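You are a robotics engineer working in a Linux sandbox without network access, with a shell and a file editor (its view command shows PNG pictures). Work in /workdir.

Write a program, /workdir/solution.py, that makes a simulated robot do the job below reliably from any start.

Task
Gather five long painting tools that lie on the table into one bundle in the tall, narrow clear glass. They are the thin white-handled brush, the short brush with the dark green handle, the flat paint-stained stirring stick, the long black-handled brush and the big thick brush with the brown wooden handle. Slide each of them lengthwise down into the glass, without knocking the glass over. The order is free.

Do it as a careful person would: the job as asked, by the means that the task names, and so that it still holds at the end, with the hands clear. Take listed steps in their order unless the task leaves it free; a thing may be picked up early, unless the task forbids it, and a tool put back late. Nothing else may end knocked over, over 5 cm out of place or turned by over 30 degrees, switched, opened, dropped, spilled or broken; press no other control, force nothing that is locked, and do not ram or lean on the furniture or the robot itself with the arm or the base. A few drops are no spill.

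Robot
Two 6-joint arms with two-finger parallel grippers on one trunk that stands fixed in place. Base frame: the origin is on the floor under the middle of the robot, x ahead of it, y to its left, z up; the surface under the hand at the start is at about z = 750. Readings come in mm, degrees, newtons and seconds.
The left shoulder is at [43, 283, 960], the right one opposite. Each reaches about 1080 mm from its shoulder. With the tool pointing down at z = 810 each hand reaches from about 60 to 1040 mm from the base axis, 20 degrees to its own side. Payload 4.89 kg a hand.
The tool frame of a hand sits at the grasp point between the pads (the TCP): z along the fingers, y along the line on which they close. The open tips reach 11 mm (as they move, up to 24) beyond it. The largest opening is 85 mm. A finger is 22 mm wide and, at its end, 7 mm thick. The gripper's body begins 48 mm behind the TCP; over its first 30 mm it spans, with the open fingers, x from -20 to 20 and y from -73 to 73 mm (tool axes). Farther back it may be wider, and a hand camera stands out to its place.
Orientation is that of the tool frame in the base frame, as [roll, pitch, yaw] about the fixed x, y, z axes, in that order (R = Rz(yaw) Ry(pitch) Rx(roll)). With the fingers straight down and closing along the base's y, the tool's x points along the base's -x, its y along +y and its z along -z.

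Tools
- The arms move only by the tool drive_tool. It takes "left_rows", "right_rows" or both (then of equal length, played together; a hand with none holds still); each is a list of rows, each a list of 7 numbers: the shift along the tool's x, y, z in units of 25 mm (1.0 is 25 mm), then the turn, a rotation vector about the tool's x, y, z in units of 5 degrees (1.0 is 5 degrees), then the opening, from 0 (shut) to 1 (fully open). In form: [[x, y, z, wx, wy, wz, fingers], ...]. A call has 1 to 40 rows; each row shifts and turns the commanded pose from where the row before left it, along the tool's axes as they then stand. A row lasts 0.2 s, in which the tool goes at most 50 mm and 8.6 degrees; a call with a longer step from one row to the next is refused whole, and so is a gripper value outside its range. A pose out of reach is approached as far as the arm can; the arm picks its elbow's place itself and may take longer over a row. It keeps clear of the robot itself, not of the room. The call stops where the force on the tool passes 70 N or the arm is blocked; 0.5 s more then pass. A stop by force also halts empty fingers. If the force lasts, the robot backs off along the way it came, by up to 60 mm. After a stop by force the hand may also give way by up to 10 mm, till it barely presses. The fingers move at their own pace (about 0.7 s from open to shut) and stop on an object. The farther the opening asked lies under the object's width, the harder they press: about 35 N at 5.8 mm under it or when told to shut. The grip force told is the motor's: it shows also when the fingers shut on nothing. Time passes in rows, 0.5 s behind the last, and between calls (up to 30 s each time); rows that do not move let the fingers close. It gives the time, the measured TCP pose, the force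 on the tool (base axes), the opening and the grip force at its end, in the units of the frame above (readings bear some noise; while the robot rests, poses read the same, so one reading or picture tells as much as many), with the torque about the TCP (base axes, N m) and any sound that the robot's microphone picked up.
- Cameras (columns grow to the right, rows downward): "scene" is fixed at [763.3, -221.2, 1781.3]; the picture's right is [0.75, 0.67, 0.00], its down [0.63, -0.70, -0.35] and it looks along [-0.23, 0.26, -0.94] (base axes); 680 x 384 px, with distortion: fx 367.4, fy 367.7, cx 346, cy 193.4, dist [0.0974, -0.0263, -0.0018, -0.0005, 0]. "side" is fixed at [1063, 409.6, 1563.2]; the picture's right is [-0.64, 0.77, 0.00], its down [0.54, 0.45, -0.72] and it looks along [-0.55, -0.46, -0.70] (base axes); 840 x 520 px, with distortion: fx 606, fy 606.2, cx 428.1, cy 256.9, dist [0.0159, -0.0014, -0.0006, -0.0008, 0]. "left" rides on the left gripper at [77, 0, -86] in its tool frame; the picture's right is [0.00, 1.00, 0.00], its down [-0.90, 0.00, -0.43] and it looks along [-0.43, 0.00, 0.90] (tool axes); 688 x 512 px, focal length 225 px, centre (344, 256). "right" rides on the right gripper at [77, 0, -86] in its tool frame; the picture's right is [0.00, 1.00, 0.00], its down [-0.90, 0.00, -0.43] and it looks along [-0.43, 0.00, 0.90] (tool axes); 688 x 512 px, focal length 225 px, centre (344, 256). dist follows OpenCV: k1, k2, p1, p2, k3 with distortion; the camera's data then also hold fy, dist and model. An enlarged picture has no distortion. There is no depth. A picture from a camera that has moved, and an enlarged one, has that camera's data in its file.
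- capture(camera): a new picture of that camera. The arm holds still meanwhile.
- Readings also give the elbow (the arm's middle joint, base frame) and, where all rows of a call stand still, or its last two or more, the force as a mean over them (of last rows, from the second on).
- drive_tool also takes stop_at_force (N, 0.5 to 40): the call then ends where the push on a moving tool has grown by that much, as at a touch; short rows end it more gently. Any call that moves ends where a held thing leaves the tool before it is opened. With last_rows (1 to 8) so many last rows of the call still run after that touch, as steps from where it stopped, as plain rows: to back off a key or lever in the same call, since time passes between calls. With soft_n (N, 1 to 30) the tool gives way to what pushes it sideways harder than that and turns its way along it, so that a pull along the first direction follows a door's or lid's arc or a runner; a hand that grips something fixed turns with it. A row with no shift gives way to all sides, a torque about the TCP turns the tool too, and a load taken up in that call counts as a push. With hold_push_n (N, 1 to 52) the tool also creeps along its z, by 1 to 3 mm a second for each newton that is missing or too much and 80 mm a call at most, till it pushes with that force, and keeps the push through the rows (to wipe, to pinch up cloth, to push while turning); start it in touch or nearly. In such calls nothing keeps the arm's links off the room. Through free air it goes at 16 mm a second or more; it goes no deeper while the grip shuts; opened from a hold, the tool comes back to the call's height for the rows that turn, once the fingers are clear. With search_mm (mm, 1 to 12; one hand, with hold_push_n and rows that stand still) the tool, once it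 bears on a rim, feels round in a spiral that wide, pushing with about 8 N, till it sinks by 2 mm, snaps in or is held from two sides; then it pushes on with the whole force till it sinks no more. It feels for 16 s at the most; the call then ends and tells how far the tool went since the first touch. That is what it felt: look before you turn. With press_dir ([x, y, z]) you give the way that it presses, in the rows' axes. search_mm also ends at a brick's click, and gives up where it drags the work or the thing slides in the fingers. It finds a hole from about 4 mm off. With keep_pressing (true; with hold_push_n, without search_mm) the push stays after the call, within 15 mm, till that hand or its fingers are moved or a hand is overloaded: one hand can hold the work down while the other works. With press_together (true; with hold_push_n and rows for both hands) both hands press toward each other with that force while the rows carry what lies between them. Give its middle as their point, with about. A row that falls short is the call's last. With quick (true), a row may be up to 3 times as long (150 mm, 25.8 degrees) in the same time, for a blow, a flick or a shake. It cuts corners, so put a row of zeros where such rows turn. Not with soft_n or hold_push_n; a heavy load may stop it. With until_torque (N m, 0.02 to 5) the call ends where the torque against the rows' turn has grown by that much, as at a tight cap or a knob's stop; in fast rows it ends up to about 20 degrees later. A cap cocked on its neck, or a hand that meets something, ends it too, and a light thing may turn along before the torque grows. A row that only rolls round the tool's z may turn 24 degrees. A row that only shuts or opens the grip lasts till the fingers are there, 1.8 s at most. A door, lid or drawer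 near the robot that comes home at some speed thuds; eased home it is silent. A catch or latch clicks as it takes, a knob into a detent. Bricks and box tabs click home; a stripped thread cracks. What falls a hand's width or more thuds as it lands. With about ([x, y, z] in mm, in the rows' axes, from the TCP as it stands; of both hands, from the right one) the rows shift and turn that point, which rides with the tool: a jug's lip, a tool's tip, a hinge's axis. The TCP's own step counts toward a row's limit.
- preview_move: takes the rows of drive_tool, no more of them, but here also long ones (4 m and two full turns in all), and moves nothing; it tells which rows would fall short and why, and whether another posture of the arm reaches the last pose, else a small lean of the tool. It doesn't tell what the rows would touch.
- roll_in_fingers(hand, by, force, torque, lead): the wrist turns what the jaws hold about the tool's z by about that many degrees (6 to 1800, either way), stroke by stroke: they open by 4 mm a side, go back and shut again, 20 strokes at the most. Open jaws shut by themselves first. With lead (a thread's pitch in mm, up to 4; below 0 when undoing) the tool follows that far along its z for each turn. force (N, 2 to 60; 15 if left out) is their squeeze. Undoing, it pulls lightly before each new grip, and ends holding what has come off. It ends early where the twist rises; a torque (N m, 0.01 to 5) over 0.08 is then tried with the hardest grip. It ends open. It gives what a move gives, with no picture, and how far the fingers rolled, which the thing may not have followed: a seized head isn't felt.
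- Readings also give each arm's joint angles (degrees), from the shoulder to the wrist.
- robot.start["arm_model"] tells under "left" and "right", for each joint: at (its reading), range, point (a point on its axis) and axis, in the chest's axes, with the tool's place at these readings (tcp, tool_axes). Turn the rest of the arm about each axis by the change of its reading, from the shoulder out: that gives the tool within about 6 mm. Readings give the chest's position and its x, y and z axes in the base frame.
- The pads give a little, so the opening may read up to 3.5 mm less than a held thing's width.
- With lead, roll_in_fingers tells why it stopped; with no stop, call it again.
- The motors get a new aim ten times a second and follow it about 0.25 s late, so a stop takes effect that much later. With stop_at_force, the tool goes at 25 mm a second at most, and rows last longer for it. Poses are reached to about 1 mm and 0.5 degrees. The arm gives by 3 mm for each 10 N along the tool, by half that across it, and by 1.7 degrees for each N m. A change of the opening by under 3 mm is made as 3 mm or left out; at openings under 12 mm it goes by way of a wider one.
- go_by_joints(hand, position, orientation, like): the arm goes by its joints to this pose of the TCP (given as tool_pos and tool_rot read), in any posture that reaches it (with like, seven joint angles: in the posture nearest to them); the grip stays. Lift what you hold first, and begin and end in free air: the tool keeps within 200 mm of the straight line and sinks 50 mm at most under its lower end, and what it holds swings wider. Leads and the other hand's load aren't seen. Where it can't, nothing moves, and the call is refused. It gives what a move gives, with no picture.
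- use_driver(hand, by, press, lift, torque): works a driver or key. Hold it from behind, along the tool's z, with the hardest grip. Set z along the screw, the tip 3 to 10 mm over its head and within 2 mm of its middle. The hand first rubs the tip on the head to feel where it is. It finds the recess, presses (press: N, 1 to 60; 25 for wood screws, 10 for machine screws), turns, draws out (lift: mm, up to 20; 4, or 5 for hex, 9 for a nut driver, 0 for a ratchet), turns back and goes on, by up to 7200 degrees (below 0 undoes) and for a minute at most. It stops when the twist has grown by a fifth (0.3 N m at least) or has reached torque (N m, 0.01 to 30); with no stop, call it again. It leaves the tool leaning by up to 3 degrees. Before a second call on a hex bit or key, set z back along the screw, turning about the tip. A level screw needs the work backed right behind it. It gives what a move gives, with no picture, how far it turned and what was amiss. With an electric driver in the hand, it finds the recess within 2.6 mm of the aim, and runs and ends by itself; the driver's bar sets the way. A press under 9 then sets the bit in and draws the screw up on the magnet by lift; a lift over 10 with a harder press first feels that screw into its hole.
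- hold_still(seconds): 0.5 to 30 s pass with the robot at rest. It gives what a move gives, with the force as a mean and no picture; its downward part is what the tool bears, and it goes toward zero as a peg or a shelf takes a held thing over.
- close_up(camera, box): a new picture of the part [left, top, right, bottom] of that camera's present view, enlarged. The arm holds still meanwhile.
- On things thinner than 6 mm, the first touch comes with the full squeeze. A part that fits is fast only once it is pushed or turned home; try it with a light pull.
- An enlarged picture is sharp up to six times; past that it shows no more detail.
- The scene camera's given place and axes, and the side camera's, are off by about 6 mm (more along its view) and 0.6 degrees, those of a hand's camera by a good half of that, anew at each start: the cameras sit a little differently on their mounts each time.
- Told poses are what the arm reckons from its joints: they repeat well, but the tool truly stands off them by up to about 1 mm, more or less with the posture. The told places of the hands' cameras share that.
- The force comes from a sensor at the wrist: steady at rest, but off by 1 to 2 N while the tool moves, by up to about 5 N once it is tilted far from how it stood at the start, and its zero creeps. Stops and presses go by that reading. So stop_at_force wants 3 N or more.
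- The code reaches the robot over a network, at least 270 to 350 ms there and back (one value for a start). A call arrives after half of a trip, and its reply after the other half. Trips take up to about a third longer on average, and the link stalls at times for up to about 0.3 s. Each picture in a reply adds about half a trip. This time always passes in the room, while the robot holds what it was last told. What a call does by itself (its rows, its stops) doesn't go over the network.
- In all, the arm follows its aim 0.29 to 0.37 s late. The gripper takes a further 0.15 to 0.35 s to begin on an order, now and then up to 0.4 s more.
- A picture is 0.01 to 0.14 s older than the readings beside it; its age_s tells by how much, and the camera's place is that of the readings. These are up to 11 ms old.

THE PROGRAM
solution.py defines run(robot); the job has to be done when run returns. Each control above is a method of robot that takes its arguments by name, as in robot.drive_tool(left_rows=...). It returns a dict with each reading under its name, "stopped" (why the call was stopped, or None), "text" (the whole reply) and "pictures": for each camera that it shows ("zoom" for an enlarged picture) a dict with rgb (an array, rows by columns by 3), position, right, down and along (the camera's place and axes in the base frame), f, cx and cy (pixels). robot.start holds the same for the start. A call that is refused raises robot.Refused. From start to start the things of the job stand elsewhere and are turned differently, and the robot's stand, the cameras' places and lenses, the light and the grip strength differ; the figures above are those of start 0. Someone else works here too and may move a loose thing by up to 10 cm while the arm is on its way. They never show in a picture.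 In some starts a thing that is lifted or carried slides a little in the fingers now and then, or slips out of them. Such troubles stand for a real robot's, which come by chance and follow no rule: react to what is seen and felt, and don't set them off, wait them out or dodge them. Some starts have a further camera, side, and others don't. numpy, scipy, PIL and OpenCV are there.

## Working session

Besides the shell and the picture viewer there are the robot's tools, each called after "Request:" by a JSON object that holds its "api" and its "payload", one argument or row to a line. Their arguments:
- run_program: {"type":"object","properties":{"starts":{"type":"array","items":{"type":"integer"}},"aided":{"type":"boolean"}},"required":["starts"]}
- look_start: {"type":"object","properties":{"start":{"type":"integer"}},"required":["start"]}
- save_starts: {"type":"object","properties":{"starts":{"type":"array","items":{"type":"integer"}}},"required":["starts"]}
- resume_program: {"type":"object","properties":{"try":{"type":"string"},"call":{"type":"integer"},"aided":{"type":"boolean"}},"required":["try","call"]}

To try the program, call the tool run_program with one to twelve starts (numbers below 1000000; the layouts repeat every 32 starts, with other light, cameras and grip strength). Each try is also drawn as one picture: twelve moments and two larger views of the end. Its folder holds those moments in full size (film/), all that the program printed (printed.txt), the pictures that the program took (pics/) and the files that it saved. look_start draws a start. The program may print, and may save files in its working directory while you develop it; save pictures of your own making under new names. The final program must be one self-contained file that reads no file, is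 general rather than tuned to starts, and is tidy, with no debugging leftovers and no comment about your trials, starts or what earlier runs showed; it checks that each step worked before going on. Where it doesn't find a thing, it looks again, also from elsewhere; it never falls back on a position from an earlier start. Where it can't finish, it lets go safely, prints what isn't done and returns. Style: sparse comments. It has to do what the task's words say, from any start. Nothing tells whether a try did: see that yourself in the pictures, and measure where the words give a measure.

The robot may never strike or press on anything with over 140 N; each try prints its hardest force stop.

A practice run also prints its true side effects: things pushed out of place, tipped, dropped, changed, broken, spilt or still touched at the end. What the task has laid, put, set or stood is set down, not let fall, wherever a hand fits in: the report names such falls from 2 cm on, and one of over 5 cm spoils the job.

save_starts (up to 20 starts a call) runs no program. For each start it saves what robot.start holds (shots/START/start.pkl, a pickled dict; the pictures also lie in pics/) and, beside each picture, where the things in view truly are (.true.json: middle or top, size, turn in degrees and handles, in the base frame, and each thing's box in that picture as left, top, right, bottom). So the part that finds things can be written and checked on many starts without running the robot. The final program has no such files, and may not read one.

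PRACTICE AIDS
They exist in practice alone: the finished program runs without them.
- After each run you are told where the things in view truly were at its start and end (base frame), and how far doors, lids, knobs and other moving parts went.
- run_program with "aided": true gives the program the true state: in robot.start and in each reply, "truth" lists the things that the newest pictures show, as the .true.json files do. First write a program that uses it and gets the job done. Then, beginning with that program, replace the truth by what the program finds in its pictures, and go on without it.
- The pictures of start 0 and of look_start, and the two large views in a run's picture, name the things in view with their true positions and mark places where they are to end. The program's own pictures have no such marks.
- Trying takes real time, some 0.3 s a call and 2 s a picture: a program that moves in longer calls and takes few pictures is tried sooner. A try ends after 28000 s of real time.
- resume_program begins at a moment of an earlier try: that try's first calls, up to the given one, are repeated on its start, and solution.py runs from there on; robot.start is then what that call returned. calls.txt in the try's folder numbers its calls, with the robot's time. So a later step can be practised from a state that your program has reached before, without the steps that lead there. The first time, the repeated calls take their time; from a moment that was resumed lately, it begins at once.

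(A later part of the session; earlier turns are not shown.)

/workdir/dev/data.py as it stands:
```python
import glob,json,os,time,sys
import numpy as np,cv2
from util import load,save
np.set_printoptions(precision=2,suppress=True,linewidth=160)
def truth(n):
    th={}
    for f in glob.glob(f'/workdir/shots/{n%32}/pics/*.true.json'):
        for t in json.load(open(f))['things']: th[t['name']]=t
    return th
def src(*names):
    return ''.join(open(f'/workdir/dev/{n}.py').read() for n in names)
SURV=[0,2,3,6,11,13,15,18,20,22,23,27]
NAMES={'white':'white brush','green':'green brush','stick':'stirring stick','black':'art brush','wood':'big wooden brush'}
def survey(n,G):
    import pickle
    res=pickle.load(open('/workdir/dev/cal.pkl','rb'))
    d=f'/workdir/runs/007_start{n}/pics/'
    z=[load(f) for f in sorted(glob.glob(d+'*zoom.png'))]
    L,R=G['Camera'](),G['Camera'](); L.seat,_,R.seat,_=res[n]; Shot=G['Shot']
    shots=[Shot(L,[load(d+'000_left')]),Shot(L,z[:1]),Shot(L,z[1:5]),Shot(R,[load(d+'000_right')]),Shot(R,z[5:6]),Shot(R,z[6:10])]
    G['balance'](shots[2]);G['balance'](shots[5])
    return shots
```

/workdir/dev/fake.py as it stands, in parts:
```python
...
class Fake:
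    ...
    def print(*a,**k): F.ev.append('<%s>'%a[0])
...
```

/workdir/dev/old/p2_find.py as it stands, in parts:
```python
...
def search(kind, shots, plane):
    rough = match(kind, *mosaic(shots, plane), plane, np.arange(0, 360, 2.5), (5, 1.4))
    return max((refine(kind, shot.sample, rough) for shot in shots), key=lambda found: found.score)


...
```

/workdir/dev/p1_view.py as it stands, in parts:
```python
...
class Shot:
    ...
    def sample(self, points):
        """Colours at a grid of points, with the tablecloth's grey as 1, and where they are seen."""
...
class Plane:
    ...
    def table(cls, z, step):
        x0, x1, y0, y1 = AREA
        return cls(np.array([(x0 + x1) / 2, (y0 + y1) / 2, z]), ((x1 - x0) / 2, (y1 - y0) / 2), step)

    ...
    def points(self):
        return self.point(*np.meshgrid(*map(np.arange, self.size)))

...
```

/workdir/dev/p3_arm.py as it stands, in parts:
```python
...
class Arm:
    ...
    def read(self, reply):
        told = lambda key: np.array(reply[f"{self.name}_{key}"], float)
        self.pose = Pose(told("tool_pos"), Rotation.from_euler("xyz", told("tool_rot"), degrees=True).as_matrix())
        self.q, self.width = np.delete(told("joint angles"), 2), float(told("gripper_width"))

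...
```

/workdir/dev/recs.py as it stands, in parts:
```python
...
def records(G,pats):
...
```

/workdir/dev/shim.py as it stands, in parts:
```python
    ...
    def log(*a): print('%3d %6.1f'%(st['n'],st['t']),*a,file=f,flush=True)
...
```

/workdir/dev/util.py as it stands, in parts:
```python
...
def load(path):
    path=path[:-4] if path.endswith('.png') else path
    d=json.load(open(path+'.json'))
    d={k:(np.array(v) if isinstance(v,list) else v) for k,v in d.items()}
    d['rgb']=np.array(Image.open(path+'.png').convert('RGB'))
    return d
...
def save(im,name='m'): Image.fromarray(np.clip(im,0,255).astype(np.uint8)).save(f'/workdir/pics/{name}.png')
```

```bash
cd /workdir/dev && cat p5_job.py; cat shim.py; cat recs.py
```

```text
# ---------------------------------------------------------------- the job

TILES = [(left, top, left + 229, top + 170) for left in (117, 342) for top in (0, 110)]
# A survey is a shift of the cameras in x and y, and a factor on the score that counts as a match.
SURVEYS = [(0, 0, 1), (-100, 90, 1), (90, -50, 1)]
STRICT_SURVEY, LENIENT_SURVEY = (0, 0, 1.15), (0, 30, 0.85)
ATTEMPTS = 6


class Trouble(Exception):
    """A step did not work."""


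class Job:
    def __init__(self, robot):
        self.robot = robot
        self.arms = [Arm(name, robot.start) for name in ("left", "right")]
        self.scene = Scene(self.arms)
        self.glass_stands = False

    # ---- moving

    def drive(self, arm, poses, opening=None, step=40, rest=1, **options):
        """Moves the hand through the poses and tells whether it arrived."""
        arm.opening = arm.opening if opening is None else opening
        path = [arm.aim]
        for pose in poses:
            path += steps_between(path[-1], pose, step)
        path += path[-1:] * rest
        for first in range(0, len(path) - 1, 40):
            legs = list(zip(path[first:], path[first + 1:first + 41]))
            rows = [row_between(a, b, arm.opening) for a, b in legs]
            reply = self.robot.drive_tool(**{f"{arm.name}_rows": rows}, **options)
            arm.read(reply)
            arm.aim = legs[-1][1]
            arrived = (not reply["stopped"] and np.linalg.norm(arm.aim.p - arm.pose.p) < 5
                       and np.linalg.norm(turn_between(arm.aim, arm.pose)) < 2.5)
            if not arrived:
                touched = reply["stopped"] and "stop_at_force" in options
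                arm.aim = nearest_on(legs, arm.pose.p) if touched else arm.pose
                break
        if arm.grip and arm.width < 2.5:
            kind, arm.grip = arm.grip.kind, None
            raise Trouble(f"the {kind.name} slipped out of the fingers")
        return arrived

    def follow(self, arm, goal, opening=None, slack=0):
        """Takes the arm to a posture if there is a free route, and tells whether it got there."""
        if opening is None and np.abs(goal - arm.q).max() < 1.5:
            return True
        path = self.scene.route(arm, goal, slack)
        return path is not None and self.drive(arm, [arm.shape(q)[0] for q in path], opening)

    def travel(self, arm, goal, opening=None):
        """Takes the arm to a posture, if need be after parking the arms."""
        to_park = [self.scene.other(arm), arm] * 2
        while not self.follow(arm, goal, opening):
            if not to_park:
                raise Trouble(f"the {arm.name} arm found no free way")
            self.rise(to_park[0])
            self.follow(to_park.pop(0), PARKED, slack=50)

    def rise(self, arm):
        """Lifts the hand straight up, as far as it reaches, out of the things on the table."""
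        low = min(arm.aim.p[2], held_at(arm.grip, arm.aim).foot[2] if arm.grip else np.inf)
        for height in np.arange(self.scene.top() + 60 - low, 0, -30):
            if arm.joints(shifted(arm.aim, height * UP)) is not None:
                self.drive(arm, [shifted(arm.aim, height * UP)])
                return

    # ---- looking

    def zoom(self, arm, boxes):
        replies = [self.robot.close_up(camera=arm.name, box=[int(n) for n in box]) for box in boxes]
        return Shot(arm.camera, [reply["pictures"]["zoom"] for reply in replies])

    def look(self, arm, points):
        """An enlarged picture of the part of the hand camera's view that holds these points."""
        p, R = arm.pose
        rays = (points - p - R @ CAMERA_AT) @ R @ CAMERA_AXES
        pixels = FOCAL * rays[:, :2] / np.maximum(rays[:, 2:], 1) + (WIDTH / 2, HEIGHT / 2)
        low, high = np.clip([pixels.min(axis=0) - 10, pixels.max(axis=0) + 10], 0, (WIDTH, CLEAR_ROWS))
        size = max(0.2, *(high - low) / (WIDTH, HEIGHT)) * np.array([WIDTH, HEIGHT])
        corner = np.clip((low + high - size) / 2, 0, (WIDTH, HEIGHT) - size)
        return self.zoom(arm, [(*corner, *corner + size)])

    def aim_camera(self, arm, eye, forward, side):
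        self.travel(arm, arm.joints(camera_pose(np.array(eye), forward, side)))

    def overviews(self, dx=0, dy=0):
        for arm in self.arms:
            self.aim_camera(arm, (590 + dx, 70 + (130 + dy) * arm.side, 1300), -UP, -arm.side * Y)
        return [self.zoom(arm, TILES) for arm in self.arms]

    def first_survey(self):
        shots = [Shot(arm.camera, [self.robot.start["pictures"][arm.name]]) for arm in self.arms]
        for arm in self.arms:
            self.aim_camera(arm, (570, 70 + 190 * arm.side, 1170), -UP, heading(180 - 60 * arm.side))
            shots.append(self.zoom(arm, [(159, 5, 529, 280)]))
            self.aim_camera(arm, (630, 70 + 130 * arm.side, 1250), 0.6 * X - UP, -X)
            shots.append(self.zoom(arm, [(104, 0, 584, 357)]))
        overviews = self.overviews()
        for shot in overviews:
            balance(shot)
        calibrate([arm.camera for arm in self.arms], shots + overviews)
        self.scene.bottles = find_bottles(shots + overviews)
        self.note_glass(shots + overviews, Plane.table(RIM_LINE, 1))
        self.note_lying(KINDS, overviews)

    def note_glass(self, shots, plane):
        rim = find_rim(shots, plane)
        if rim is not None:
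            self.scene.glass, self.glass_stands = rim, True
        return rim is not None

    def note_lying(self, kinds, shots, strictness=1):
        shots = [shot.past(self.scene.bundle()) for shot in shots]
        for kind in kinds:
            seen = find_lying(kind, shots, Plane.table(TABLE + kind.height, 1))
            if seen.score > strictness * kind.sure:
                self.scene.lying[kind] = seen
                self.scene.work_area += list(axis_points(kind, seen, 2))

    def seek(self, kind, surveys):
        """Looks over the table from one place after another until the tool and the glass are found."""
        for *shift, strictness in surveys:
            if kind in self.scene.lying and self.glass_stands:
                break
            shots = self.overviews(*shift)
            self.note_glass(shots, Plane.table(RIM_LINE, 1))
            self.note_lying({kind, *self.scene.lying}, shots, strictness)
        return kind in self.scene.lying

    def post_watcher(self, arm, poses, way=None, skip=0):
        watcher = self.scene.other(arm)
        goals = self.scene.viewpoints(watcher, poses, way)
        goals = goals[skip:] + goals[:skip]
        if not goals:
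            raise Trouble("there is no place to watch the glass from")
        if not any(self.follow(watcher, goal) for goal in goals[:4]):
            self.travel(watcher, goals[0])

    def views(self, arm, poses, way=None):
        """Shots of the glass and this arm's load by the other arm's camera, from one place after another."""
        seen = False
        for skip in (0, 3, 6):
            self.post_watcher(arm, poses, way, skip)
            glass, reach = self.scene.glass, 130 + 20 * skip
            points = [glass + reach * heading(angle) for angle in range(0, 360, 45)]
            points += [at_height(glass, z) for z in (TABLE, self.scene.top() + 30)]
            if way is not None:
                points += list(axis_points(arm.grip.kind, held_at(arm.grip, arm.pose), 2))
            shot = self.look(self.scene.other(arm), np.array(points))
            if self.note_glass([shot], Plane(at_height(glass, RIM_LINE), (reach + 20, reach + 20), 1)):
                seen = True
                yield shot
        if not seen:
            self.glass_stands = False
            raise Trouble("the glass is not to be seen")

    def measure_grip(self, arm, shot):
        kind, (p, R) = arm.grip.kind, arm.pose
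        hand = np.pad(p + hand_points(round(arm.width)) @ R.T, ((0, 0), (0, 1)), constant_values=5)
        seen = find_raised(kind, shot.past(hand), held_at(arm.grip, arm.pose), R[:, 1], 45, 50)
        grip = grip_of(kind, seen, arm.pose)
        between_pads = np.linalg.norm(axis_points(kind, grip, 100) - (0, 0, 14), axis=1).min() < 18
        if seen.score > HELD_SURE and between_pads:
            arm.grip = grip
        return arm.grip is grip

    def look_again(self, arm, kind, seen):
        """The tool as the hand that hovers over it sees it now; in its old place a weaker match will do."""
        def merit(found):
            return found.score / kind.sure / (0.75 if offset(kind, found, seen) < 10 else 1)

        best = refine(kind, self.look(arm, axis_points(kind, seen)), seen)
        if merit(best) < 1.3:
            around = Plane(seen.foot + seen.axis * kind.length / 2, (kind.length / 2 + 130,) * 2, 1)
            shot = self.look(arm, around.points()[::40, ::40].reshape(-1, 3))
            best = max(best, find_lying(kind, [shot.past(self.scene.bundle())], around), key=merit)
        return best if merit(best) > 1 else None

    # ---- handling

    def approach(self, arm, pose, opening=None):
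        """Brings the hand over a pose on the table, checking on the way where the glass stands."""
        hover = shifted(pose, LOOK_HEIGHT * UP)
        low = arm.joints(hover)
        high = ways_up(arm, low)[-1][-1]
        while arm.shape(high)[0].p[2] < self.scene.top() + 70:
            high = raised(high, 4)
        poses = [pose, hover, arm.shape(high)[0]]
        self.post_watcher(arm, poses)
        for goal, fingers in ((high, opening), (low, None)):
            self.travel(arm, goal, fingers)
            next(self.views(arm, poses))
            if min(self.scene.clearance(arm, arm.joints(p), arm.opening) for p in poses[:2]) < 3:
                raise Trouble("the glass stands in the way")

    def touch_down(self, arm, pose):
        """Sets the fingertips lightly on the table."""
        self.drive(arm, [shifted(pose, LOOK_HEIGHT * UP), shifted(pose, 15 * UP)], step=6, rest=0, stop_at_force=6)
        if arm.pose.p[2] > pose.p[2] + 30:
            raise Trouble("something is in the hand's way")
        for force in (3, 5):
            self.drive(arm, [shifted(pose, -6 * UP)], step=1.5, rest=0, stop_at_force=force)
            if arm.pose.p[2] < pose.p[2] + 2.5:
                break

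    def take(self, kind, plan):
        scene, pick, arm = self.scene, plan.pick, plan.pick.arm
        scene.worker = arm
        self.approach(arm, grasp_pose(kind, pick, plan.seen), opening_for(kind))
        seen = self.look_again(arm, kind, plan.seen)
        del scene.lying[kind]
        if seen is None:
            raise Trouble(f"the {kind.name} is no longer in its place")
        if offset(kind, seen, plan.seen) > 12:
            scene.lying[kind] = seen
            raise Trouble(f"the {kind.name} has been moved")
        pose = grasp_pose(kind, pick, seen)
        self.touch_down(arm, pose)
        self.drive(arm, [], opening=0, rest=5)
        if not 2.5 < arm.width < opening_for(kind) - 5:
            raise Trouble(f"the fingers missed the {kind.name}")
        arm.grip = grip_of(kind, seen, pose)
        self.drive(arm, [shifted(arm.aim, 20 * UP)], step=8, rest=0)
        self.drive(arm, [shifted(pose, LOOK_HEIGHT * UP)], step=25)

    def let_go(self, arm):
        kind, arm.grip = arm.grip.kind, None
        self.drive(arm, [], opening=opening_for(kind), rest=6)

    def lay_down(self, pick, spot):
        arm, kind = pick.arm, pick.arm.grip.kind
        pose = grasp_pose(kind, pick, spot)
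        self.travel(arm, arm.joints(shifted(pose, LOOK_HEIGHT * UP)))
        self.touch_down(arm, pose)
        self.let_go(arm)
        self.scene.lying[kind] = spot
        self.drive(arm, [shifted(pose, LOOK_HEIGHT * UP)], step=25)

    def line_up(self, arm, insertion):
        """Lowers the foot into the mouth in stages, each after a fresh look; None if it strays."""
        scene, way = self.scene, insertion.way
        for _ in range(6):
            in_mouth = held_at(arm.grip, arm.pose).foot[2] < RIM
            if not any(self.measure_grip(arm, shot) or in_mouth for shot in self.views(arm, insertion[1:], way)):
                raise Trouble(f"the {arm.grip.kind.name} is not to be seen in the fingers")
            foot, insertion = held_at(arm.grip, arm.pose).foot, scene.insertion(arm, arm.grip, way)
            miss, high = np.hypot(*(foot - scene.glass + ENTRY * heading(way))[:2]), foot[2] > scene.top() + 35
            if insertion is None or miss > (60 if high else 10):
                return None
            if in_mouth:
                return insertion
            poses = [insertion.above] * bool(high and miss > 8) + [insertion.entry]
            poses += [insertion.inside] * bool(not high and miss < 4)
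            if not self.drive(arm, poses, step=20, stop_at_force=5):
                return None
        return None

    def slide_in(self, arm):
        """Carries the tool to the glass and lowers it until the fingers can go no deeper."""
        for _ in range(4):
            insertion = self.scene.best_insertion(arm, arm.grip)[1]
            if insertion is None:
                break
            self.post_watcher(arm, insertion[1:], insertion.way)
            self.travel(arm, arm.joints(insertion.above))
            if insertion := self.line_up(arm, insertion):
                self.scene.lean = insertion.way
                self.drive(arm, [insertion.inside, insertion.seated], step=4, rest=0, stop_at_force=4)
                if held_at(arm.grip, arm.pose).foot[2] < max(held_at(arm.grip, insertion.seated).foot[2] + 8,
                                                             GLASS_FLOOR + 35):
                    return
                self.drive(arm, [insertion.inside], step=8, rest=0)
                self.scene.lean += 25
            self.rise(arm)
        raise Trouble(f"the {arm.grip.kind.name} could not be slid into the glass")

    def insert(self, arm):
        """Puts the held tool into the glass, and checks that it has not ended on the table instead."""
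        scene, kind, slipped_over_glass = self.scene, arm.grip.kind, False
        try:
            self.slide_in(arm)
            self.let_go(arm)
        except Trouble:
            slipped_over_glass = not arm.grip and np.hypot(*(arm.pose.p - scene.glass)[:2]) < 80
            if not slipped_over_glass:
                raise
        scene.gathered.append(kind)
        self.drive(arm, [backed_off(arm.aim)], step=12, rest=0)
        self.rise(arm)
        unclear = find_standing(kind, next(self.views(arm, [arm.aim])), scene.glass).score < 0.87 * kind.sure
        if self.seek(kind, SURVEYS if slipped_over_glass else [STRICT_SURVEY] * int(unclear)):
            scene.gathered.remove(kind)
            raise Trouble(f"the {kind.name} lies beside the glass")

    def recover(self, plan):
        """Lays back what a hand still holds, and lifts the hands off the table."""
        for arm in self.arms:
            if arm.grip:
                kind = arm.grip.kind
                self.rise(arm)
                for spot in [plan.seen, *self.scene.free_spots(kind)]:
                    if self.scene.grasp_cost(kind, spot, plan.pick) < np.inf:
                        self.lay_down(plan.pick, spot)
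                        break
            self.free_hand(arm)

    def free_hand(self, arm):
        if arm.grip:
            self.drive(arm, [Pose(at_height(arm.aim.p, TABLE), arm.aim.R)], step=5, rest=0, stop_at_force=3)
            self.let_go(arm)
        elif arm.opening == 0:
            self.drive(arm, [], opening=arm.width + 16, rest=4)
        self.rise(arm)

    def gather(self, kind):
        tried, plan = [], None
        for _ in range(ATTEMPTS):
            try:
                if plan:
                    self.recover(plan)
                found = kind not in self.scene.gathered and self.seek(kind, [*SURVEYS, LENIENT_SURVEY])
                if not (found and self.glass_stands):
                    return
                plan = self.scene.plan(kind, tried)
                if not plan.pick:
                    return
                self.take(kind, plan)
                if not plan.spot:
                    return self.insert(plan.pick.arm)
                self.approach(plan.pick.arm, grasp_pose(kind, plan.pick, plan.spot))
                self.lay_down(plan.pick, plan.spot)
            except Trouble as trouble:
                print(f"Trying again: {trouble}.")
                tried += [plan.pick] if plan else []
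        if plan:
            self.recover(plan)

    def gather_all(self):
        self.first_survey()
        for kind in 2 * KINDS:
            self.gather(kind)
            if not self.glass_stands:
                raise Trouble("the glass is not seen standing")

    def withdraw(self):
        for arm in self.arms:
            self.free_hand(arm)
        for arm in self.arms:
            self.travel(arm, PARKED)


def run(robot):
    job = Job(robot)
    for step in (job.gather_all, job.withdraw):
        try:
            step()
        except (Trouble, robot.Refused) as error:
            print(f"Stopped: {error}.")
    missing = [kind.name for kind in KINDS if kind not in job.scene.gathered or not job.glass_stands]
    print(f"Not done: {', '.join(missing)}." if missing else "All five tools stand in the glass.")


# ==== dev shim
import time as _t, pickle as _pk
_run=run
_TN={'green brush':'green brush','stirring stick':'stirring stick','white brush':'white brush','black brush':'art brush','big wooden brush':'big wooden brush'}
def run(robot):
    np.set_printoptions(precision=1,suppress=True,linewidth=200)
    f=open('log.txt','w'); st={'t':0,'n':0,'pic':0,'truth':{}}
    def log(*a): print('%3d %6.1f'%(st['n'],st['t']),*a,file=f,flush=True)
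    def note(r):
        for t in r.get('truth') or []:
            if 'centre' in t:
                o=st['truth'].get(t['name']); st['truth'][t['name']]=t
                if (t['name'] in (*_TN.values(),'tall glass')) if o is None else np.linalg.norm(np.subtract(o['centre'],t['centre']))>2 or o.get('tilt')!=t.get('tilt'): log('      TRUE',t['name'],t['centre'],'yaw',t.get('yaw'),'tilt',t.get('tilt'),t.get('foot_top_z'))
    note(robot.start)
    class Rb:
        start=robot.start; Refused=robot.Refused
        def __getattr__(s,name):
            def call(**k):
                r=getattr(robot,name)(**k); st['n']+=1; st['t']=r.get('time_s',st['t'])
                if name=='drive_tool':
                    h='left' if 'left_rows' in k else 'right'
                    extra=[l for l in r['text'].split('\n') if l and not l.startswith(('left_','right_','chest','time')) and 'joints allow' not in l]
                    log('    drive',h[0],len(k[h+'_rows']),r[h+'_tool_pos'],'w',r[h+'_gripper_width'],'F',r[h+'_ft_force'],r['stopped'] or '',extra or '')
                else: log('    '+name,k)
                note(r); return r
            return call
    G=globals()
    def wrap_(owner,name,show):
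        fn=owner[name] if isinstance(owner,dict) else getattr(owner,name)
        def w(*a,**k):
            r=fn(*a,**k); m=show(r,*a,**k)
            if m is not None: log(name,m)
            return r
        owner.__setitem__(name,w) if isinstance(owner,dict) else setattr(owner,name,w)
    sg=lambda k,s:'%s %.2f c=%s az %.1f el %.1f'%(k.name,s.score,s.foot+s.axis*k.length/2,bearing(s.axis),np.degrees(np.arcsin(s.axis[2])))
    wrap_(G,'find_lying',lambda r,k,*a:sg(k,r))
    wrap_(G,'find_raised',lambda r,k,sh,g,n,shift,swing:('HELD ' if swing>30 else 'STANDING ')+sg(k,r)+' dfoot %s dang %.1f'%(r.foot-g.foot,np.degrees(np.arcsin(np.cross(g.axis,r.axis)@n))))
    wrap_(G,'find_rim',lambda r,*a:str(r))
    wrap_(G,'calibrate',lambda r,c,s:str([x.seat.round(2).tolist() for x in c])+str([x.gain.round(5).tolist() for x in c]))
    wrap_(Job,'look_again',lambda r,j,a,k,s:sg(k,r)+' d %s'%(r.foot-s.foot) if r else 'None')
    wrap_(Scene,'plan',lambda r,s,k,*a:'%s cost %.1f %s %s'%(k.name,r.cost,r.pick and (r.pick.arm.name,*map(int,r.pick[1:])),r.spot))
    wrap_(Job,'line_up',lambda r,j,a,i:'way %.0f foot %s'%(r.way,r.seated.p+r.seated.R@a.grip.foot) if r else 'None')
    wrap_(Job,'drive',lambda r,j,a,p,*x,**k:None if r or not p else 'NOT ARRIVED %s'%(a.pose.p-p[-1].p))
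    init=Trouble.__init__
    Trouble.__init__=lambda s,m:(init(s,m),log('TROUBLE',m))[0]
    t0=_t.process_time()
    try: _run(Rb())
    finally: log('cpu',round(_t.process_time()-t0))
"""Recorded shots of the dev runs, with the calibration of that run."""
from data import *
import re,ast
def records(G,pats):
    for pat in pats:
        for f in sorted(glob.glob(f'/workdir/runs/{pat}*/log.txt')):
            d=os.path.dirname(f); Z=sorted(glob.glob(d+'/pics/*_zoom.png'),key=lambda s:int(os.path.basename(s).split('_')[0])); L=open(f).read().split('\n')
            cams={'left':G['Camera'](),'right':G['Camera']()}
            for l in L:
                if ' calibrate ' in l:
                    s,g=l.split('calibrate ')[1].replace(']][[',']]|[[').split('|')
                    for c,a,b in zip(cams.values(),ast.literal_eval(s),ast.literal_eval(g)): c.seat=np.array(a); c.gain=np.array(b)
            n=int(d.split('start')[1]); glass=np.array(truth(n)['tall glass']['centre'],float)
            k=0; last=[]; fresh=True
            for l in L:
                if 'TRUE tall glass' in l: glass=np.array(ast.literal_eval(re.search(r'\[.*?\]',l)[0]))
                if 'close_up' in l:
                    if fresh: last=[]
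                    last.append(('left' if "'left'" in l else 'right',Z[k] if k<len(Z) else None)); k+=1; fresh=False
                elif 'TRUE' not in l:
                    fresh=True
                    if last and all(p for _,p in last):
                        def shots(last=last): return [G['Shot'](cams[h],[load(p) for c,p in last if c==h]) for h in cams if any(c==h for c,_ in last)]
                        yield d,l,last,shots,glass
```

```bash
cd /workdir/runs/019_start863 && ls | head; grep -v '    drive\|close_up' log.txt | head -90; cat ../../dev/data.py ../../dev/util.py
```

```text
calls.txt
film
film.png
log.txt
pics
printed.txt
solution.py
  0    0.0       TRUE white brush [730.0, -176.0, 753.0] yaw -21.0 tilt 0 [750.0, 756.0]
  0    0.0       TRUE tall glass [729.0, 193.0, 825.0] yaw 159.0 tilt 0 [750.0, 900.0]
  0    0.0       TRUE green brush [720.0, -203.0, 753.0] yaw -13.0 tilt 0 [750.0, 755.0]
  0    0.0       TRUE stirring stick [479.0, 41.0, 752.0] yaw -38.0 tilt 0 [750.0, 754.0]
  0    0.0       TRUE art brush [347.0, 356.0, 755.0] yaw 36.0 tilt 0 [750.0, 760.0]
  0    0.0       TRUE big wooden brush [774.0, -74.0, 756.0] yaw -158.0 tilt 0 [750.0, 762.0]
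 18   31.5 calibrate [[-0.53, -1.99, 1.44, -0.14, 0.2, 0.17], [-2.28, -1.73, 3.21, 0.51, 0.07, 0.19]][[0.00813, 0.00763, 0.00752], [0.00862, 0.00862, 0.00855]]
 18   31.5 find_rim [730.3 193.4 900. ]
 18   31.5 find_lying green brush 0.55 c=[ 720.9 -203.4  753. ] az -13.4 el 0.0
 18   31.5 find_lying stirring stick 0.43 c=[479.1  39.8 753. ] az 141.6 el 0.0
 18   31.5 find_lying white brush 0.74 c=[ 731.4 -176.9  753. ] az -21.2 el 0.0
 18   31.5 find_lying black brush 0.65 c=[349.6 355.6 755. ] az 36.6 el 0.0
 18   31.5 find_lying big wooden brush 0.59 c=[775.2 -74.2 756. ] az -158.4 el -0.0
 18   31.5 plan green brush cost 5.4 ('right', 106, 30, 0, 1) None
 21   76.4 find_rim [732.7 193.6 900. ]
 23   80.7 find_rim [732.6 193.6 900. ]
 24   80.7 look_again green brush 0.41 c=[ 719.4 -203.6  753. ] az -13.1 el 0.0 d [-1.5 -0.6  0. ]
 26   90.7 drive NOT ARRIVED [0.7 0.3 6.2]
 27   93.3       TRUE green brush [720.0, -204.0, 753.0] yaw -13.0 tilt 1 [750.0, 755.0]
 28   94.9       TRUE green brush [720.0, -204.0, 772.0] yaw -13.0 tilt 1 [770.0, 775.0]
 29   96.8       TRUE green brush [719.0, -204.0, 852.0] yaw -13.0 tilt 1 [849.0, 855.0]
 30  102.9       TRUE green brush [720.0, -203.0, 852.0] yaw -13.0 tilt 2 [849.0, 855.0]
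 31  112.0       TRUE green brush [718.0, 188.0, 1010.0] yaw 151.0 tilt 90 [949.0, 1071.0]
 32  112.0 find_rim [730.4 191.2 900. ]
 32  112.0 find_raised HELD green brush 0.56 c=[ 718.7  188.6 1008.8] az 66.3 el 89.7 dfoot [ 1.4  0.5 -1.9] dang 0.3
 33  116.0       TRUE green brush [713.0, 185.0, 981.0] yaw 152.0 tilt 90 [920.0, 1042.0]
 34  116.0 find_rim [730.5 191.4 900. ]
 34  116.0 find_raised HELD green brush 0.56 c=[714.9 185.9 980.4] az 31.5 el 88.9 dfoot [-0.6 -0.2  0.1] dang 0.9
 35  121.1       TRUE green brush [714.0, 185.0, 931.0] yaw -162.0 tilt 92 [870.0, 992.0]
 36  121.1 find_rim [730.6 191.5 900. ]
 36  121.1 find_raised HELD green brush 0.54 c=[715.7 186.3 930.8] az -149.6 el 89.4 dfoot [0.9 0.3 0.2] dang -0.5
 36  121.1 line_up way 21 foot [710.7 183.8 801. ]
 37  127.6       TRUE green brush [729.0, 190.0, 859.0] yaw 22.0 tilt 71 [801.0, 918.0]
 38  130.2       TRUE green brush [738.0, 197.0, 823.0] yaw 32.0 tilt 75 [764.0, 883.0]
 41  133.6 find_rim [730.5 191.3 900. ]
 41  133.6 find_raised STANDING green brush 0.31 c=[739.4 193.6 812.4] az 14.6 el 74.0 dfoot [ -7.4  -1.9 -10.3] dang 16.0
 51  146.6 find_rim [730.3 192.5 900. ]
 51  146.6 find_lying black brush 0.65 c=[349.6 355.3 755. ] az 36.6 el 0.0
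 51  146.6 find_lying white brush 0.73 c=[ 731.2 -177.1  753. ] az -20.9 el 0.0
 51  146.6 find_lying big wooden brush 0.59 c=[774.9 -74.3 756. ] az -158.7 el -0.0
 51  146.6 find_lying green brush 0.28 c=[989.6 533.3 753. ] az 126.2 el 0.0
 59  146.6 find_rim [730.3 192.6 900. ]
 59  146.6 find_lying stirring stick 0.43 c=[479.   39.6 753. ] az 141.6 el 0.0
 59  146.6 find_lying black brush 0.65 c=[349.7 355.2 755. ] az 36.9 el 0.0
 59  146.6 find_lying white brush 0.73 c=[ 731.2 -177.   753. ] az -20.9 el 0.0
 59  146.6 find_lying big wooden brush 0.59 c=[774.9 -74.3 756. ] az -158.7 el -0.0
 69  220.6 find_rim [731.2 192.1 900. ]
 69  220.6 find_lying stirring stick 0.40 c=[480.1  38.4 753. ] az 141.5 el 0.0
 69  220.6 find_lying black brush 0.66 c=[349.5 355.5 755. ] az 36.3 el 0.0
 69  220.6 find_lying white brush 0.75 c=[ 731.8 -177.5  753. ] az -21.2 el 0.0
 69  220.6 find_lying big wooden brush 0.59 c=[775.9 -74.6 756. ] az -158.4 el -0.0
 79  264.0 find_rim [730.4 192.7 900. ]
 79  264.0 find_lying stirring stick 0.43 c=[479.1  39.5 753. ] az 141.6 el 0.0
 79  264.0 find_lying black brush 0.63 c=[350.2 354.8 755. ] az 36.9 el 0.0
 79  264.0 find_lying white brush 0.71 c=[ 730.9 -177.2  753. ] az -20.6 el 0.0
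 79  264.0 find_lying big wooden brush 0.58 c=[774.3 -74.7 756. ] az -158.4 el -0.0
 89  304.8 find_rim [730.4 192.5 900. ]
 89  304.8 find_lying stirring stick 0.38 c=[ 377.7 -186.4  753. ] az -85.0 el 0.0
 89  304.8 find_lying black brush 0.66 c=[349.6 355.1 755. ] az 36.6 el 0.0
 89  304.8 find_lying white brush 0.74 c=[ 731.2 -177.1  753. ] az -20.9 el 0.0
 89  304.8 find_lying big wooden brush 0.59 c=[775.  -74.5 756. ] az -158.4 el -0.0
 89  304.8 plan stirring stick cost 0.4 ('right', 142, 10, 0, 1) None
 92  350.1 find_rim [732.9 193.2 900. ]
 94  354.1 find_rim [732.8 193.2 900. ]
 96  354.1 find_lying stirring stick 0.36 c=[ 380.7 -217.2  753. ] az 95.0 el 0.0
 96  354.1 look_again None
 96  354.1 TROUBLE the stirring stick is no longer in its place
107  371.9 find_rim [730.5 192.2 900. ]
107  371.9 find_lying stirring stick 0.43 c=[478.9  39.8 753. ] az 141.6 el 0.0
107  371.9 find_lying black brush 0.65 c=[349.9 354.7 755. ] az 36.9 el 0.0
107  371.9 find_lying white brush 0.73 c=[ 731.1 -177.   753. ] az -20.9 el 0.0
107  371.9 find_lying big wooden brush 0.59 c=[775.1 -74.3 756. ] az -158.4 el -0.0
117  411.7 find_rim [730.6 192.  900. ]
117  411.7 find_lying stirring stick 0.41 c=[479.3  39.  753. ] az 141.5 el 0.0
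117  411.7 find_lying black brush 0.66 c=[348.7 355.4 755. ] az 36.3 el 0.0
117  411.7 find_lying white brush 0.74 c=[ 731.4 -177.4  753. ] az -21.2 el 0.0
117  411.7 find_lying big wooden brush 0.59 c=[775.7 -74.6 756. ] az -158.4 el -0.0
127  455.3 find_rim [730.4 192.8 900. ]
127  455.3 find_lying stirring stick 0.43 c=[479.4  39.6 753. ] az 141.6 el 0.0
127  455.3 find_lying black brush 0.62 c=[350.  354.9 755. ] az 36.9 el 0.0
127  455.3 find_lying white brush 0.72 c=[ 731.1 -177.   753. ] az -20.6 el 0.0
127  455.3 find_lying big wooden brush 0.57 c=[774.4 -74.5 756. ] az -158.4 el -0.0
137  496.0 find_rim [730.6 192.6 900. ]
137  496.0 find_lying stirring stick 0.38 c=[ 377.6 -184.4  753. ] az -84.4 el 0.0
137  496.0 find_lying black brush 0.66 c=[349.8 355.3 755. ] az 36.6 el 0.0
137  496.0 find_lying white brush 0.74 c=[ 731.4 -177.   753. ] az -21.2 el 0.0
137  496.0 find_lying big wooden brush 0.59 c=[775.2 -74.5 756. ] az -158.4 el -0.0
137  496.0 plan stirring stick cost 1.6 ('right', 142, 10, 0, 1) None
140  541.2 find_rim [732.7 193.4 900. ]
142  545.2 find_rim [732.6 193.5 900. ]
import glob,json,os,time,sys
import numpy as np,cv2
from util import load,save
np.set_printoptions(precision=2,suppress=True,linewidth=160)
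def truth(n):
    th={}
    for f in glob.glob(f'/workdir/shots/{n%32}/pics/*.true.json'):
        for t in json.load(open(f))['things']: th[t['name']]=t
    return th
def src(*names):
    return ''.join(open(f'/workdir/dev/{n}.py').read() for n in names)
SURV=[0,2,3,6,11,13,15,18,20,22,23,27]
NAMES={'white':'white brush','green':'green brush','stick':'stirring stick','black':'art brush','wood':'big wooden brush'}
def survey(n,G):
    import pickle
    res=pickle.load(open('/workdir/dev/cal.pkl','rb'))
    d=f'/workdir/runs/007_start{n}/pics/'
    z=[load(f) for f in sorted(glob.glob(d+'*zoom.png'))]
    L,R=G['Camera'](),G['Camera'](); L.seat,_,R.seat,_=res[n]; Shot=G['Shot']
    shots=[Shot(L,[load(d+'000_left')]),Shot(L,z[:1]),Shot(L,z[1:5]),Shot(R,[load(d+'000_right')]),Shot(R,z[5:6]),Shot(R,z[6:10])]
    G['balance'](shots[2]);G['balance'](shots[5])
    return shots
import json,numpy as np,cv2
from PIL import Image
def load(path):
    path=path[:-4] if path.endswith('.png') else path
    d=json.load(open(path+'.json'))
    d={k:(np.array(v) if isinstance(v,list) else v) for k,v in d.items()}
    d['rgb']=np.array(Image.open(path+'.png').convert('RGB'))
    return d
def proj(p,P):
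    d=np.asarray(P,float)-p['position']
    z=d@p['along']
    return np.stack([p['cx']+p['f']*(d@p['right'])/z,p['cy']+p.get('fy',p['f'])*(d@p['down'])/z],-1)
def save(im,name='m'): Image.fromarray(np.clip(im,0,255).astype(np.uint8)).save(f'/workdir/pics/{name}.png')
```

```bash
cd /workdir/dev && cat > t_stick.py <<'EOF'
from recs import *
G={}; exec(src('p0_head','p1_view','p2_find'),G)
ims=[]
for d,l,last,shots,glass in records(G,['019_start863']):
    if 'find_lying stirring stick' in l or 'look_again stirring' in l:
        print(l[:100]); 
        sh=shots()
        if len(ims)<1:
            pl=G['Plane'].table(753,1)
            im,seen=G['mosaic'](sh,pl); ims.append(im)
            save(np.transpose(im,(1,0,2))[::-1,::-1]*130,'m')
            pl=G['Plane'](np.array([479,41,753.]),(100,100),0.4)
            save(np.hstack([s.sample(pl.points())[0] for s in sh])*130,'m2')
EOF
python t_stick.py
```

```text
 18   31.5 find_lying stirring stick 0.43 c=[479.1  39.8 753. ] az 141.6 el 0.0
 59  146.6 find_lying stirring stick 0.43 c=[479.   39.6 753. ] az 141.6 el 0.0
 69  220.6 find_lying stirring stick 0.40 c=[480.1  38.4 753. ] az 141.5 el 0.0
 79  264.0 find_lying stirring stick 0.43 c=[479.1  39.5 753. ] az 141.6 el 0.0
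 89  304.8 find_lying stirring stick 0.38 c=[ 377.7 -186.4  753. ] az -85.0 el 0.0
 96  354.1 find_lying stirring stick 0.36 c=[ 380.7 -217.2  753. ] az 95.0 el 0.0
107  371.9 find_lying stirring stick 0.43 c=[478.9  39.8 753. ] az 141.6 el 0.0
117  411.7 find_lying stirring stick 0.41 c=[479.3  39.  753. ] az 141.5 el 0.0
127  455.3 find_lying stirring stick 0.43 c=[479.4  39.6 753. ] az 141.6 el 0.0
137  496.0 find_lying stirring stick 0.38 c=[ 377.6 -184.4  753. ] az -84.4 el 0.0
144  545.2 find_lying stirring stick 0.36 c=[ 380.7 -217.1  753. ] az 95.0 el 0.0
155  563.5 find_lying stirring stick 0.43 c=[479.2  39.4 753. ] az 141.6 el 0.0
165  603.4 find_lying stirring stick 0.40 c=[479.4  39.  753. ] az 141.5 el 0.0
175  647.2 find_lying stirring stick 0.43 c=[479.2  39.9 753. ] az 141.6 el 0.0
185  688.1 find_lying stirring stick 0.38 c=[ 377.7 -185.9  753. ] az -84.4 el 0.0
192  737.0 find_lying stirring stick 0.35 c=[ 381.2 -207.1  753. ] az -85.0 el 0.0
203  754.0 find_lying stirring stick 0.43 c=[479.1  39.5 753. ] az 141.6 el 0.0
213  793.6 find_lying stirring stick 0.40 c=[479.6  39.1 753. ] az 141.5 el 0.0
223  837.2 find_lying stirring stick 0.43 c=[479.3  39.9 753. ] az 141.6 el 0.0
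233  877.8 find_lying stirring stick 0.38 c=[ 376.7 -174.   753. ] az -85.0 el 0.0
240  928.0 find_lying stirring stick 0.36 c=[ 381.4 -209.3  753. ] az -84.1 el 0.0
240  928.0 look_again stirring stick 0.33 c=[ 377.7 -169.6  753. ] az 95.3 el 0.0 d [1.4 4.4 0. ]
255  961.2 find_lying stirring stick 0.43 c=[479.1  39.5 753. ] az 141.6 el 0.0
265 1001.1 find_lying stirring stick 0.41 c=[479.4  39.3 753. ] az 141.5 el 0.0
275 1044.7 find_lying stirring stick 0.43 c=[479.4  39.9 753. ] az 141.6 el 0.0
285 1085.2 find_lying stirring stick 0.42 c=[478.9  39.4 753. ] az 141.6 el 0.0
293 1139.3 find_lying stirring stick 0.43 c=[478.3  39.8 753. ] az 141.6 el 0.0
293 1139.3 look_again stirring stick 0.43 c=[478.3  39.8 753. ] az 141.6 el 0.0 d [-0.6  0.4  0. ]
```

View /workdir/pics/m.png

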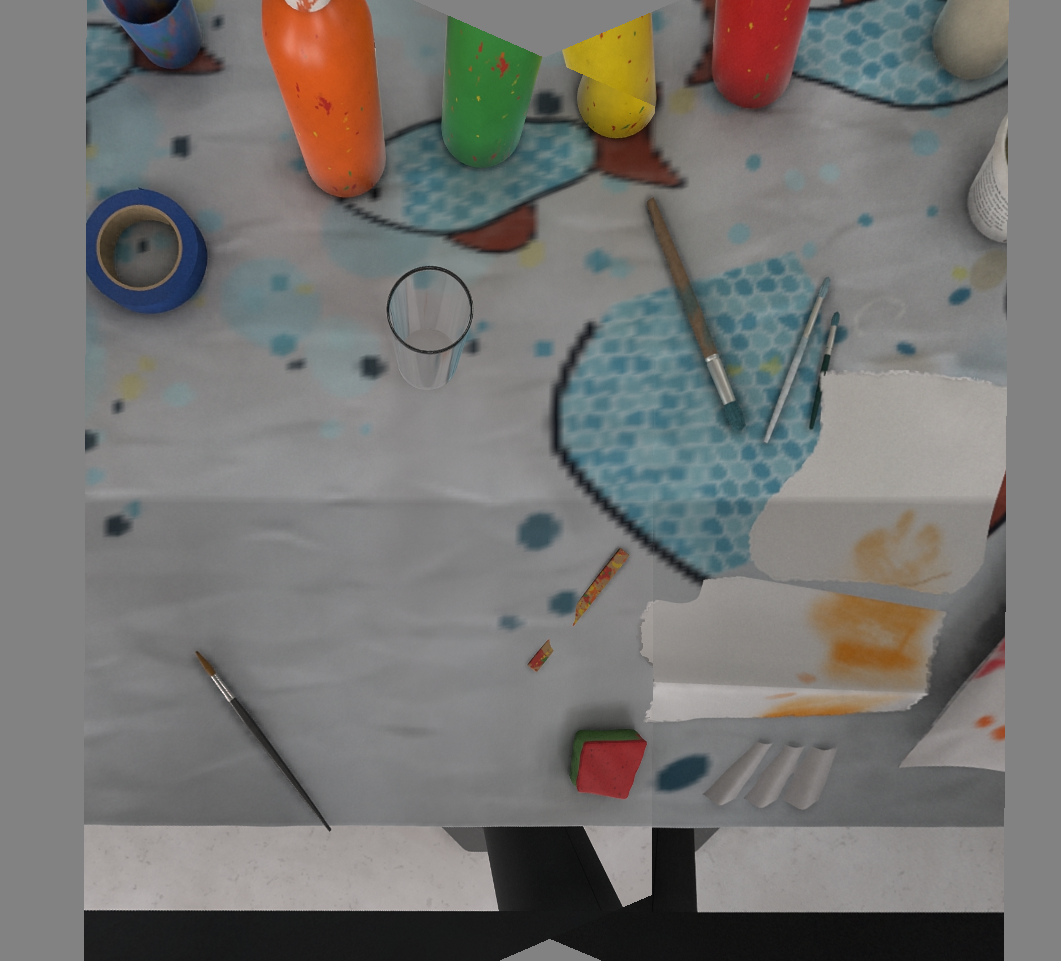

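View /workdir/pics/m2.png

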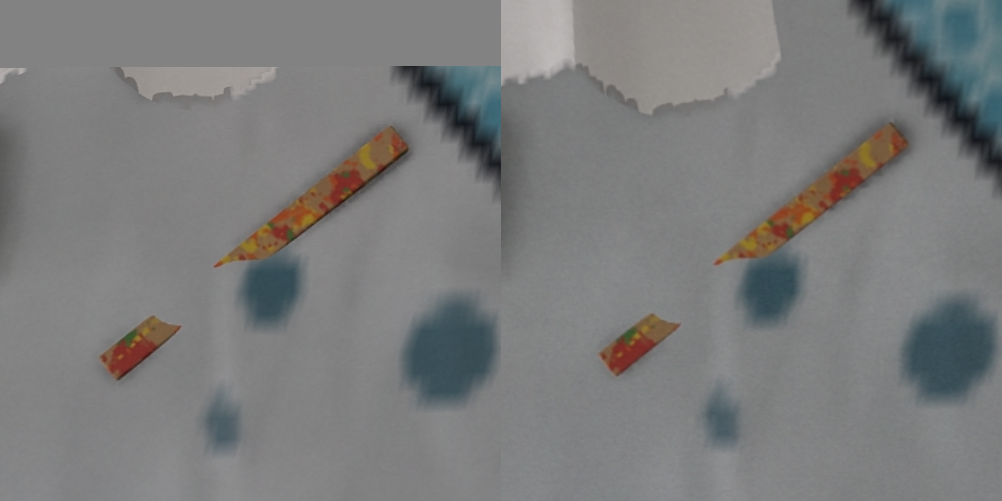

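```bash
cd /workdir/dev && ls ../runs | tr '\n' ' '; cat > mkset.py <<'EOF'
"""Index of all recorded overviews, with the true places of the lying tools."""
from recs import *
import pickle
G={}; exec(src('p0_head','p1_view','p2_find'),G)
TN={'green brush':'green brush','stirring stick':'stirring stick','white brush':'white brush','art brush':'black brush','big wooden brush':'big wooden brush'}
out=[]
for f in sorted(sum((glob.glob(f'/workdir/runs/{p}*/log.txt') for p in ('012','016','017','019')),[])):
    d=os.path.dirname(f); Z=sorted(glob.glob(d+'/pics/*_zoom.png'),key=lambda s:int(os.path.basename(s).split('_')[0])); L=open(f).read().split('\n')
    cal=[l for l in L if ' calibrate ' in l][0]
    s,g=cal.split('calibrate ')[1].replace(']][[',']]|[[').split('|'); cams=dict(zip(('left','right'),zip(ast.literal_eval(s),ast.literal_eval(g))))
    st={}; k=0; last=[]; fresh=True; done=set()
    for l in L:
        m=re.search(r'TRUE (.*?) (\[.*?\]) yaw (\S+) tilt (\S+)',l)
        if m:
            if m[1] in TN or m[1]=='tall glass': st[TN.get(m[1],m[1])]=(np.array(ast.literal_eval(m[2])),float(m[3]) if m[3]!='None' else 0,m[4])
        elif 'close_up' in l:
            if fresh: last=[]
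            last.append(('left' if "'left'" in l else 'right',Z[k] if k<len(Z) else None)); k+=1; fresh=False
        else:
            fresh=True
            if last and all(p for _,p in last) and k not in done:
                if 'find_lying' in l and len(last)>=8:
                    done.add(k); out.append(dict(kind='over',d=d,pics=last[-8:],cams=cams,truth=dict(st)))
                elif ('look_again' in l or 'find_lying' in l):
                    done.add(k); out.append(dict(kind='again',d=d,pics=last,cams=cams,truth=dict(st),line=l))
                elif 'find_raised' in l:
                    done.add(k); out.append(dict(kind='held',d=d,pics=last,cams=cams,truth=dict(st),line=l))
pickle.dump(out,open('set.pkl','wb'))
import collections; print(collections.Counter(o['kind'] for o in out)); print(collections.Counter(os.path.basename(o['d']) for o in out if o['kind']=='over'))
EOF
python mkset.py
```

```text
003_start0 004_start0 005_start0 006_start0 007_start0 007_start11 007_start13 007_start15 007_start18 007_start2 007_start20 007_start22 007_start23 007_start27 007_start3 007_start6 008_start0 009_start0 010_start33 010_start36 010_start45 010_start50 010_start55 010_start59 011_start0 012_start103 012_start108 012_start87 012_start88 013_start88 014_start88 015_start108 015_start36 016_start130 016_start163 016_start197 016_start230 016_start264 016_start297 017_start330 017_start363 017_start398 017_start431 017_start464 017_start497 017_start531 017_start564 018_start297 018_start398 018_start464 018_start497 019_start608 019_start629 019_start662 019_start697 019_start730 019_start764 019_start797 019_start830 019_start863 Counter({'held': 543, 'again': 166, 'over': 105})
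Counter({'019_start863': 23, '017_start464': 7, '017_start497': 6, '012_start88': 5, '016_start130': 5, '016_start297': 5, '019_start629': 4, '019_start797': 4, '012_start103': 3, '012_start87': 3, '016_start163': 3, '016_start230': 3, '016_start264': 3, '017_start398': 3, '017_start531': 3, '019_start608': 3, '019_start730': 3, '019_start764': 3, '019_start830': 3, '016_start197': 2, '017_start330': 2, '017_start431': 2, '017_start564': 2, '019_start662': 2, '012_start108': 1, '017_start363': 1, '019_start697': 1})
```

```bash
cd /workdir/dev && cat > t_stick2.py <<'EOF'
from recs import *
import pickle
G={}; exec(src('p0_head','p1_view','p2_find'),G)
S=pickle.load(open('set.pkl','rb'))
def shots_of(o,G=G):
    out=[]
    for h,(s,g) in o['cams'].items():
        c=G['Camera'](); c.seat=np.array(s); c.gain=np.array(g)
        p=[load(p) for k,p in o['pics'] if k==h]
        if p: out.append(G['Shot'](c,p))
    return out
if __name__=='__main__':
    seen=set(); ims=[]
    for o in S:
        if o['kind']!='over' or o['d'] in seen: continue
        seen.add(o['d']); sh=shots_of(o)
        c,yaw,_=o['truth']['stirring stick']; a=G['heading'](yaw)
        pl=G['Plane'](G['at_height'](c,753),(95,16),0.5,a,np.cross([0,0,1],a))
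        ims.append(G['mosaic'](sh,pl)[0])
    save(np.hstack([np.vstack(ims[i::3]) for i in range(3)])*140)
EOF
python t_stick2.py
```

```text
(no output)
```

View /workdir/pics/m.png

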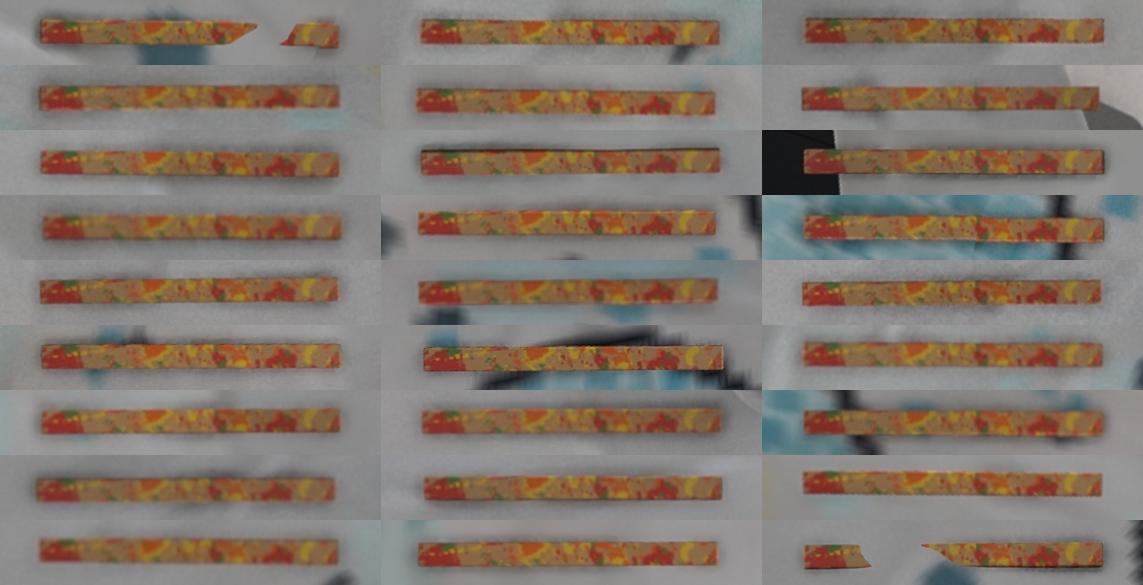

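```bash
cd /workdir/dev && cat > t_stick3.py <<'EOF'
from t_stick2 import *
o=[o for o in S if o['kind']=='over' and '863' in o['d']][0]; sh=shots_of(o)
pl=G['Plane'].table(753,1); im,seen=G['mosaic'](sh,pl)
blur=G['blur']; tone=blur(G['tones'](im),0.7)
h=tone[...,1]-0.63*tone[...,2]
m=blur(np.abs(h-blur(h,3)),3)
lk=G['likeness'](tone,(-0.42,.38,.6))
T=lambda a:np.transpose(a,(1,0))[::-1,::-1][450:800,450:1000]
save(np.vstack([np.hstack([T(h)*300+128,T(m)*3000]),np.hstack([T(lk)*255,T(G['likeness'](blur(tone,2),(-0.42,.38,.6)))*255])]))
c,yaw,_=o['truth']['stirring stick']; a=G['heading'](yaw)
for name,c,a in (('stick',c,a),('stain',np.array([377.7,-186,753]),G['heading'](-85))):
    P=c+np.outer(np.arange(-70,71,10),a); ij=np.int32(P[:,:2]-pl.origin[:2]+.5)
    print(name); print(tone[ij[:,1],ij[:,0]].T); print(m[ij[:,1],ij[:,0]]*10)
EOF
python t_stick3.py
```

```text
stick
[[-0.5  -0.48 -0.4   0.01 -0.01 -0.    0.   -0.31 -0.36 -0.37 -0.32 -0.37 -0.57 -0.31 -0.31]
 [ 0.54  0.32  0.21 -0.    0.01 -0.    0.02  0.21  0.35  0.31  0.25  0.36  0.26  0.19  0.26]
 [ 0.51  0.68  0.49 -0.    0.   -0.    0.03  0.85  0.54  0.54  0.54  0.5   0.48  0.84  0.45]]
[0.77 1.59 0.45 0.06 0.02 0.04 0.42 0.99 0.98 0.69 0.53 0.96 1.11 1.06 0.54]
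stain
[[-0.04 -0.04 -0.04 -0.19 -0.31 -0.32 -0.31 -0.3  -0.21 -0.31 -0.29 -0.22 -0.14 -0.02  0.04]
 [ 0.    0.01  0.05  0.25  0.38  0.37  0.39  0.37  0.32  0.37  0.36  0.31  0.25  0.15  0.09]
 [ 0.    0.    0.08  0.45  0.82  0.77  0.9   0.87  0.69  0.87  0.84  0.67  0.51  0.29  0.15]]
[0.03 0.03 0.03 0.16 0.38 0.35 0.36 0.35 0.24 0.37 0.32 0.2  0.09 0.05 0.03]
```

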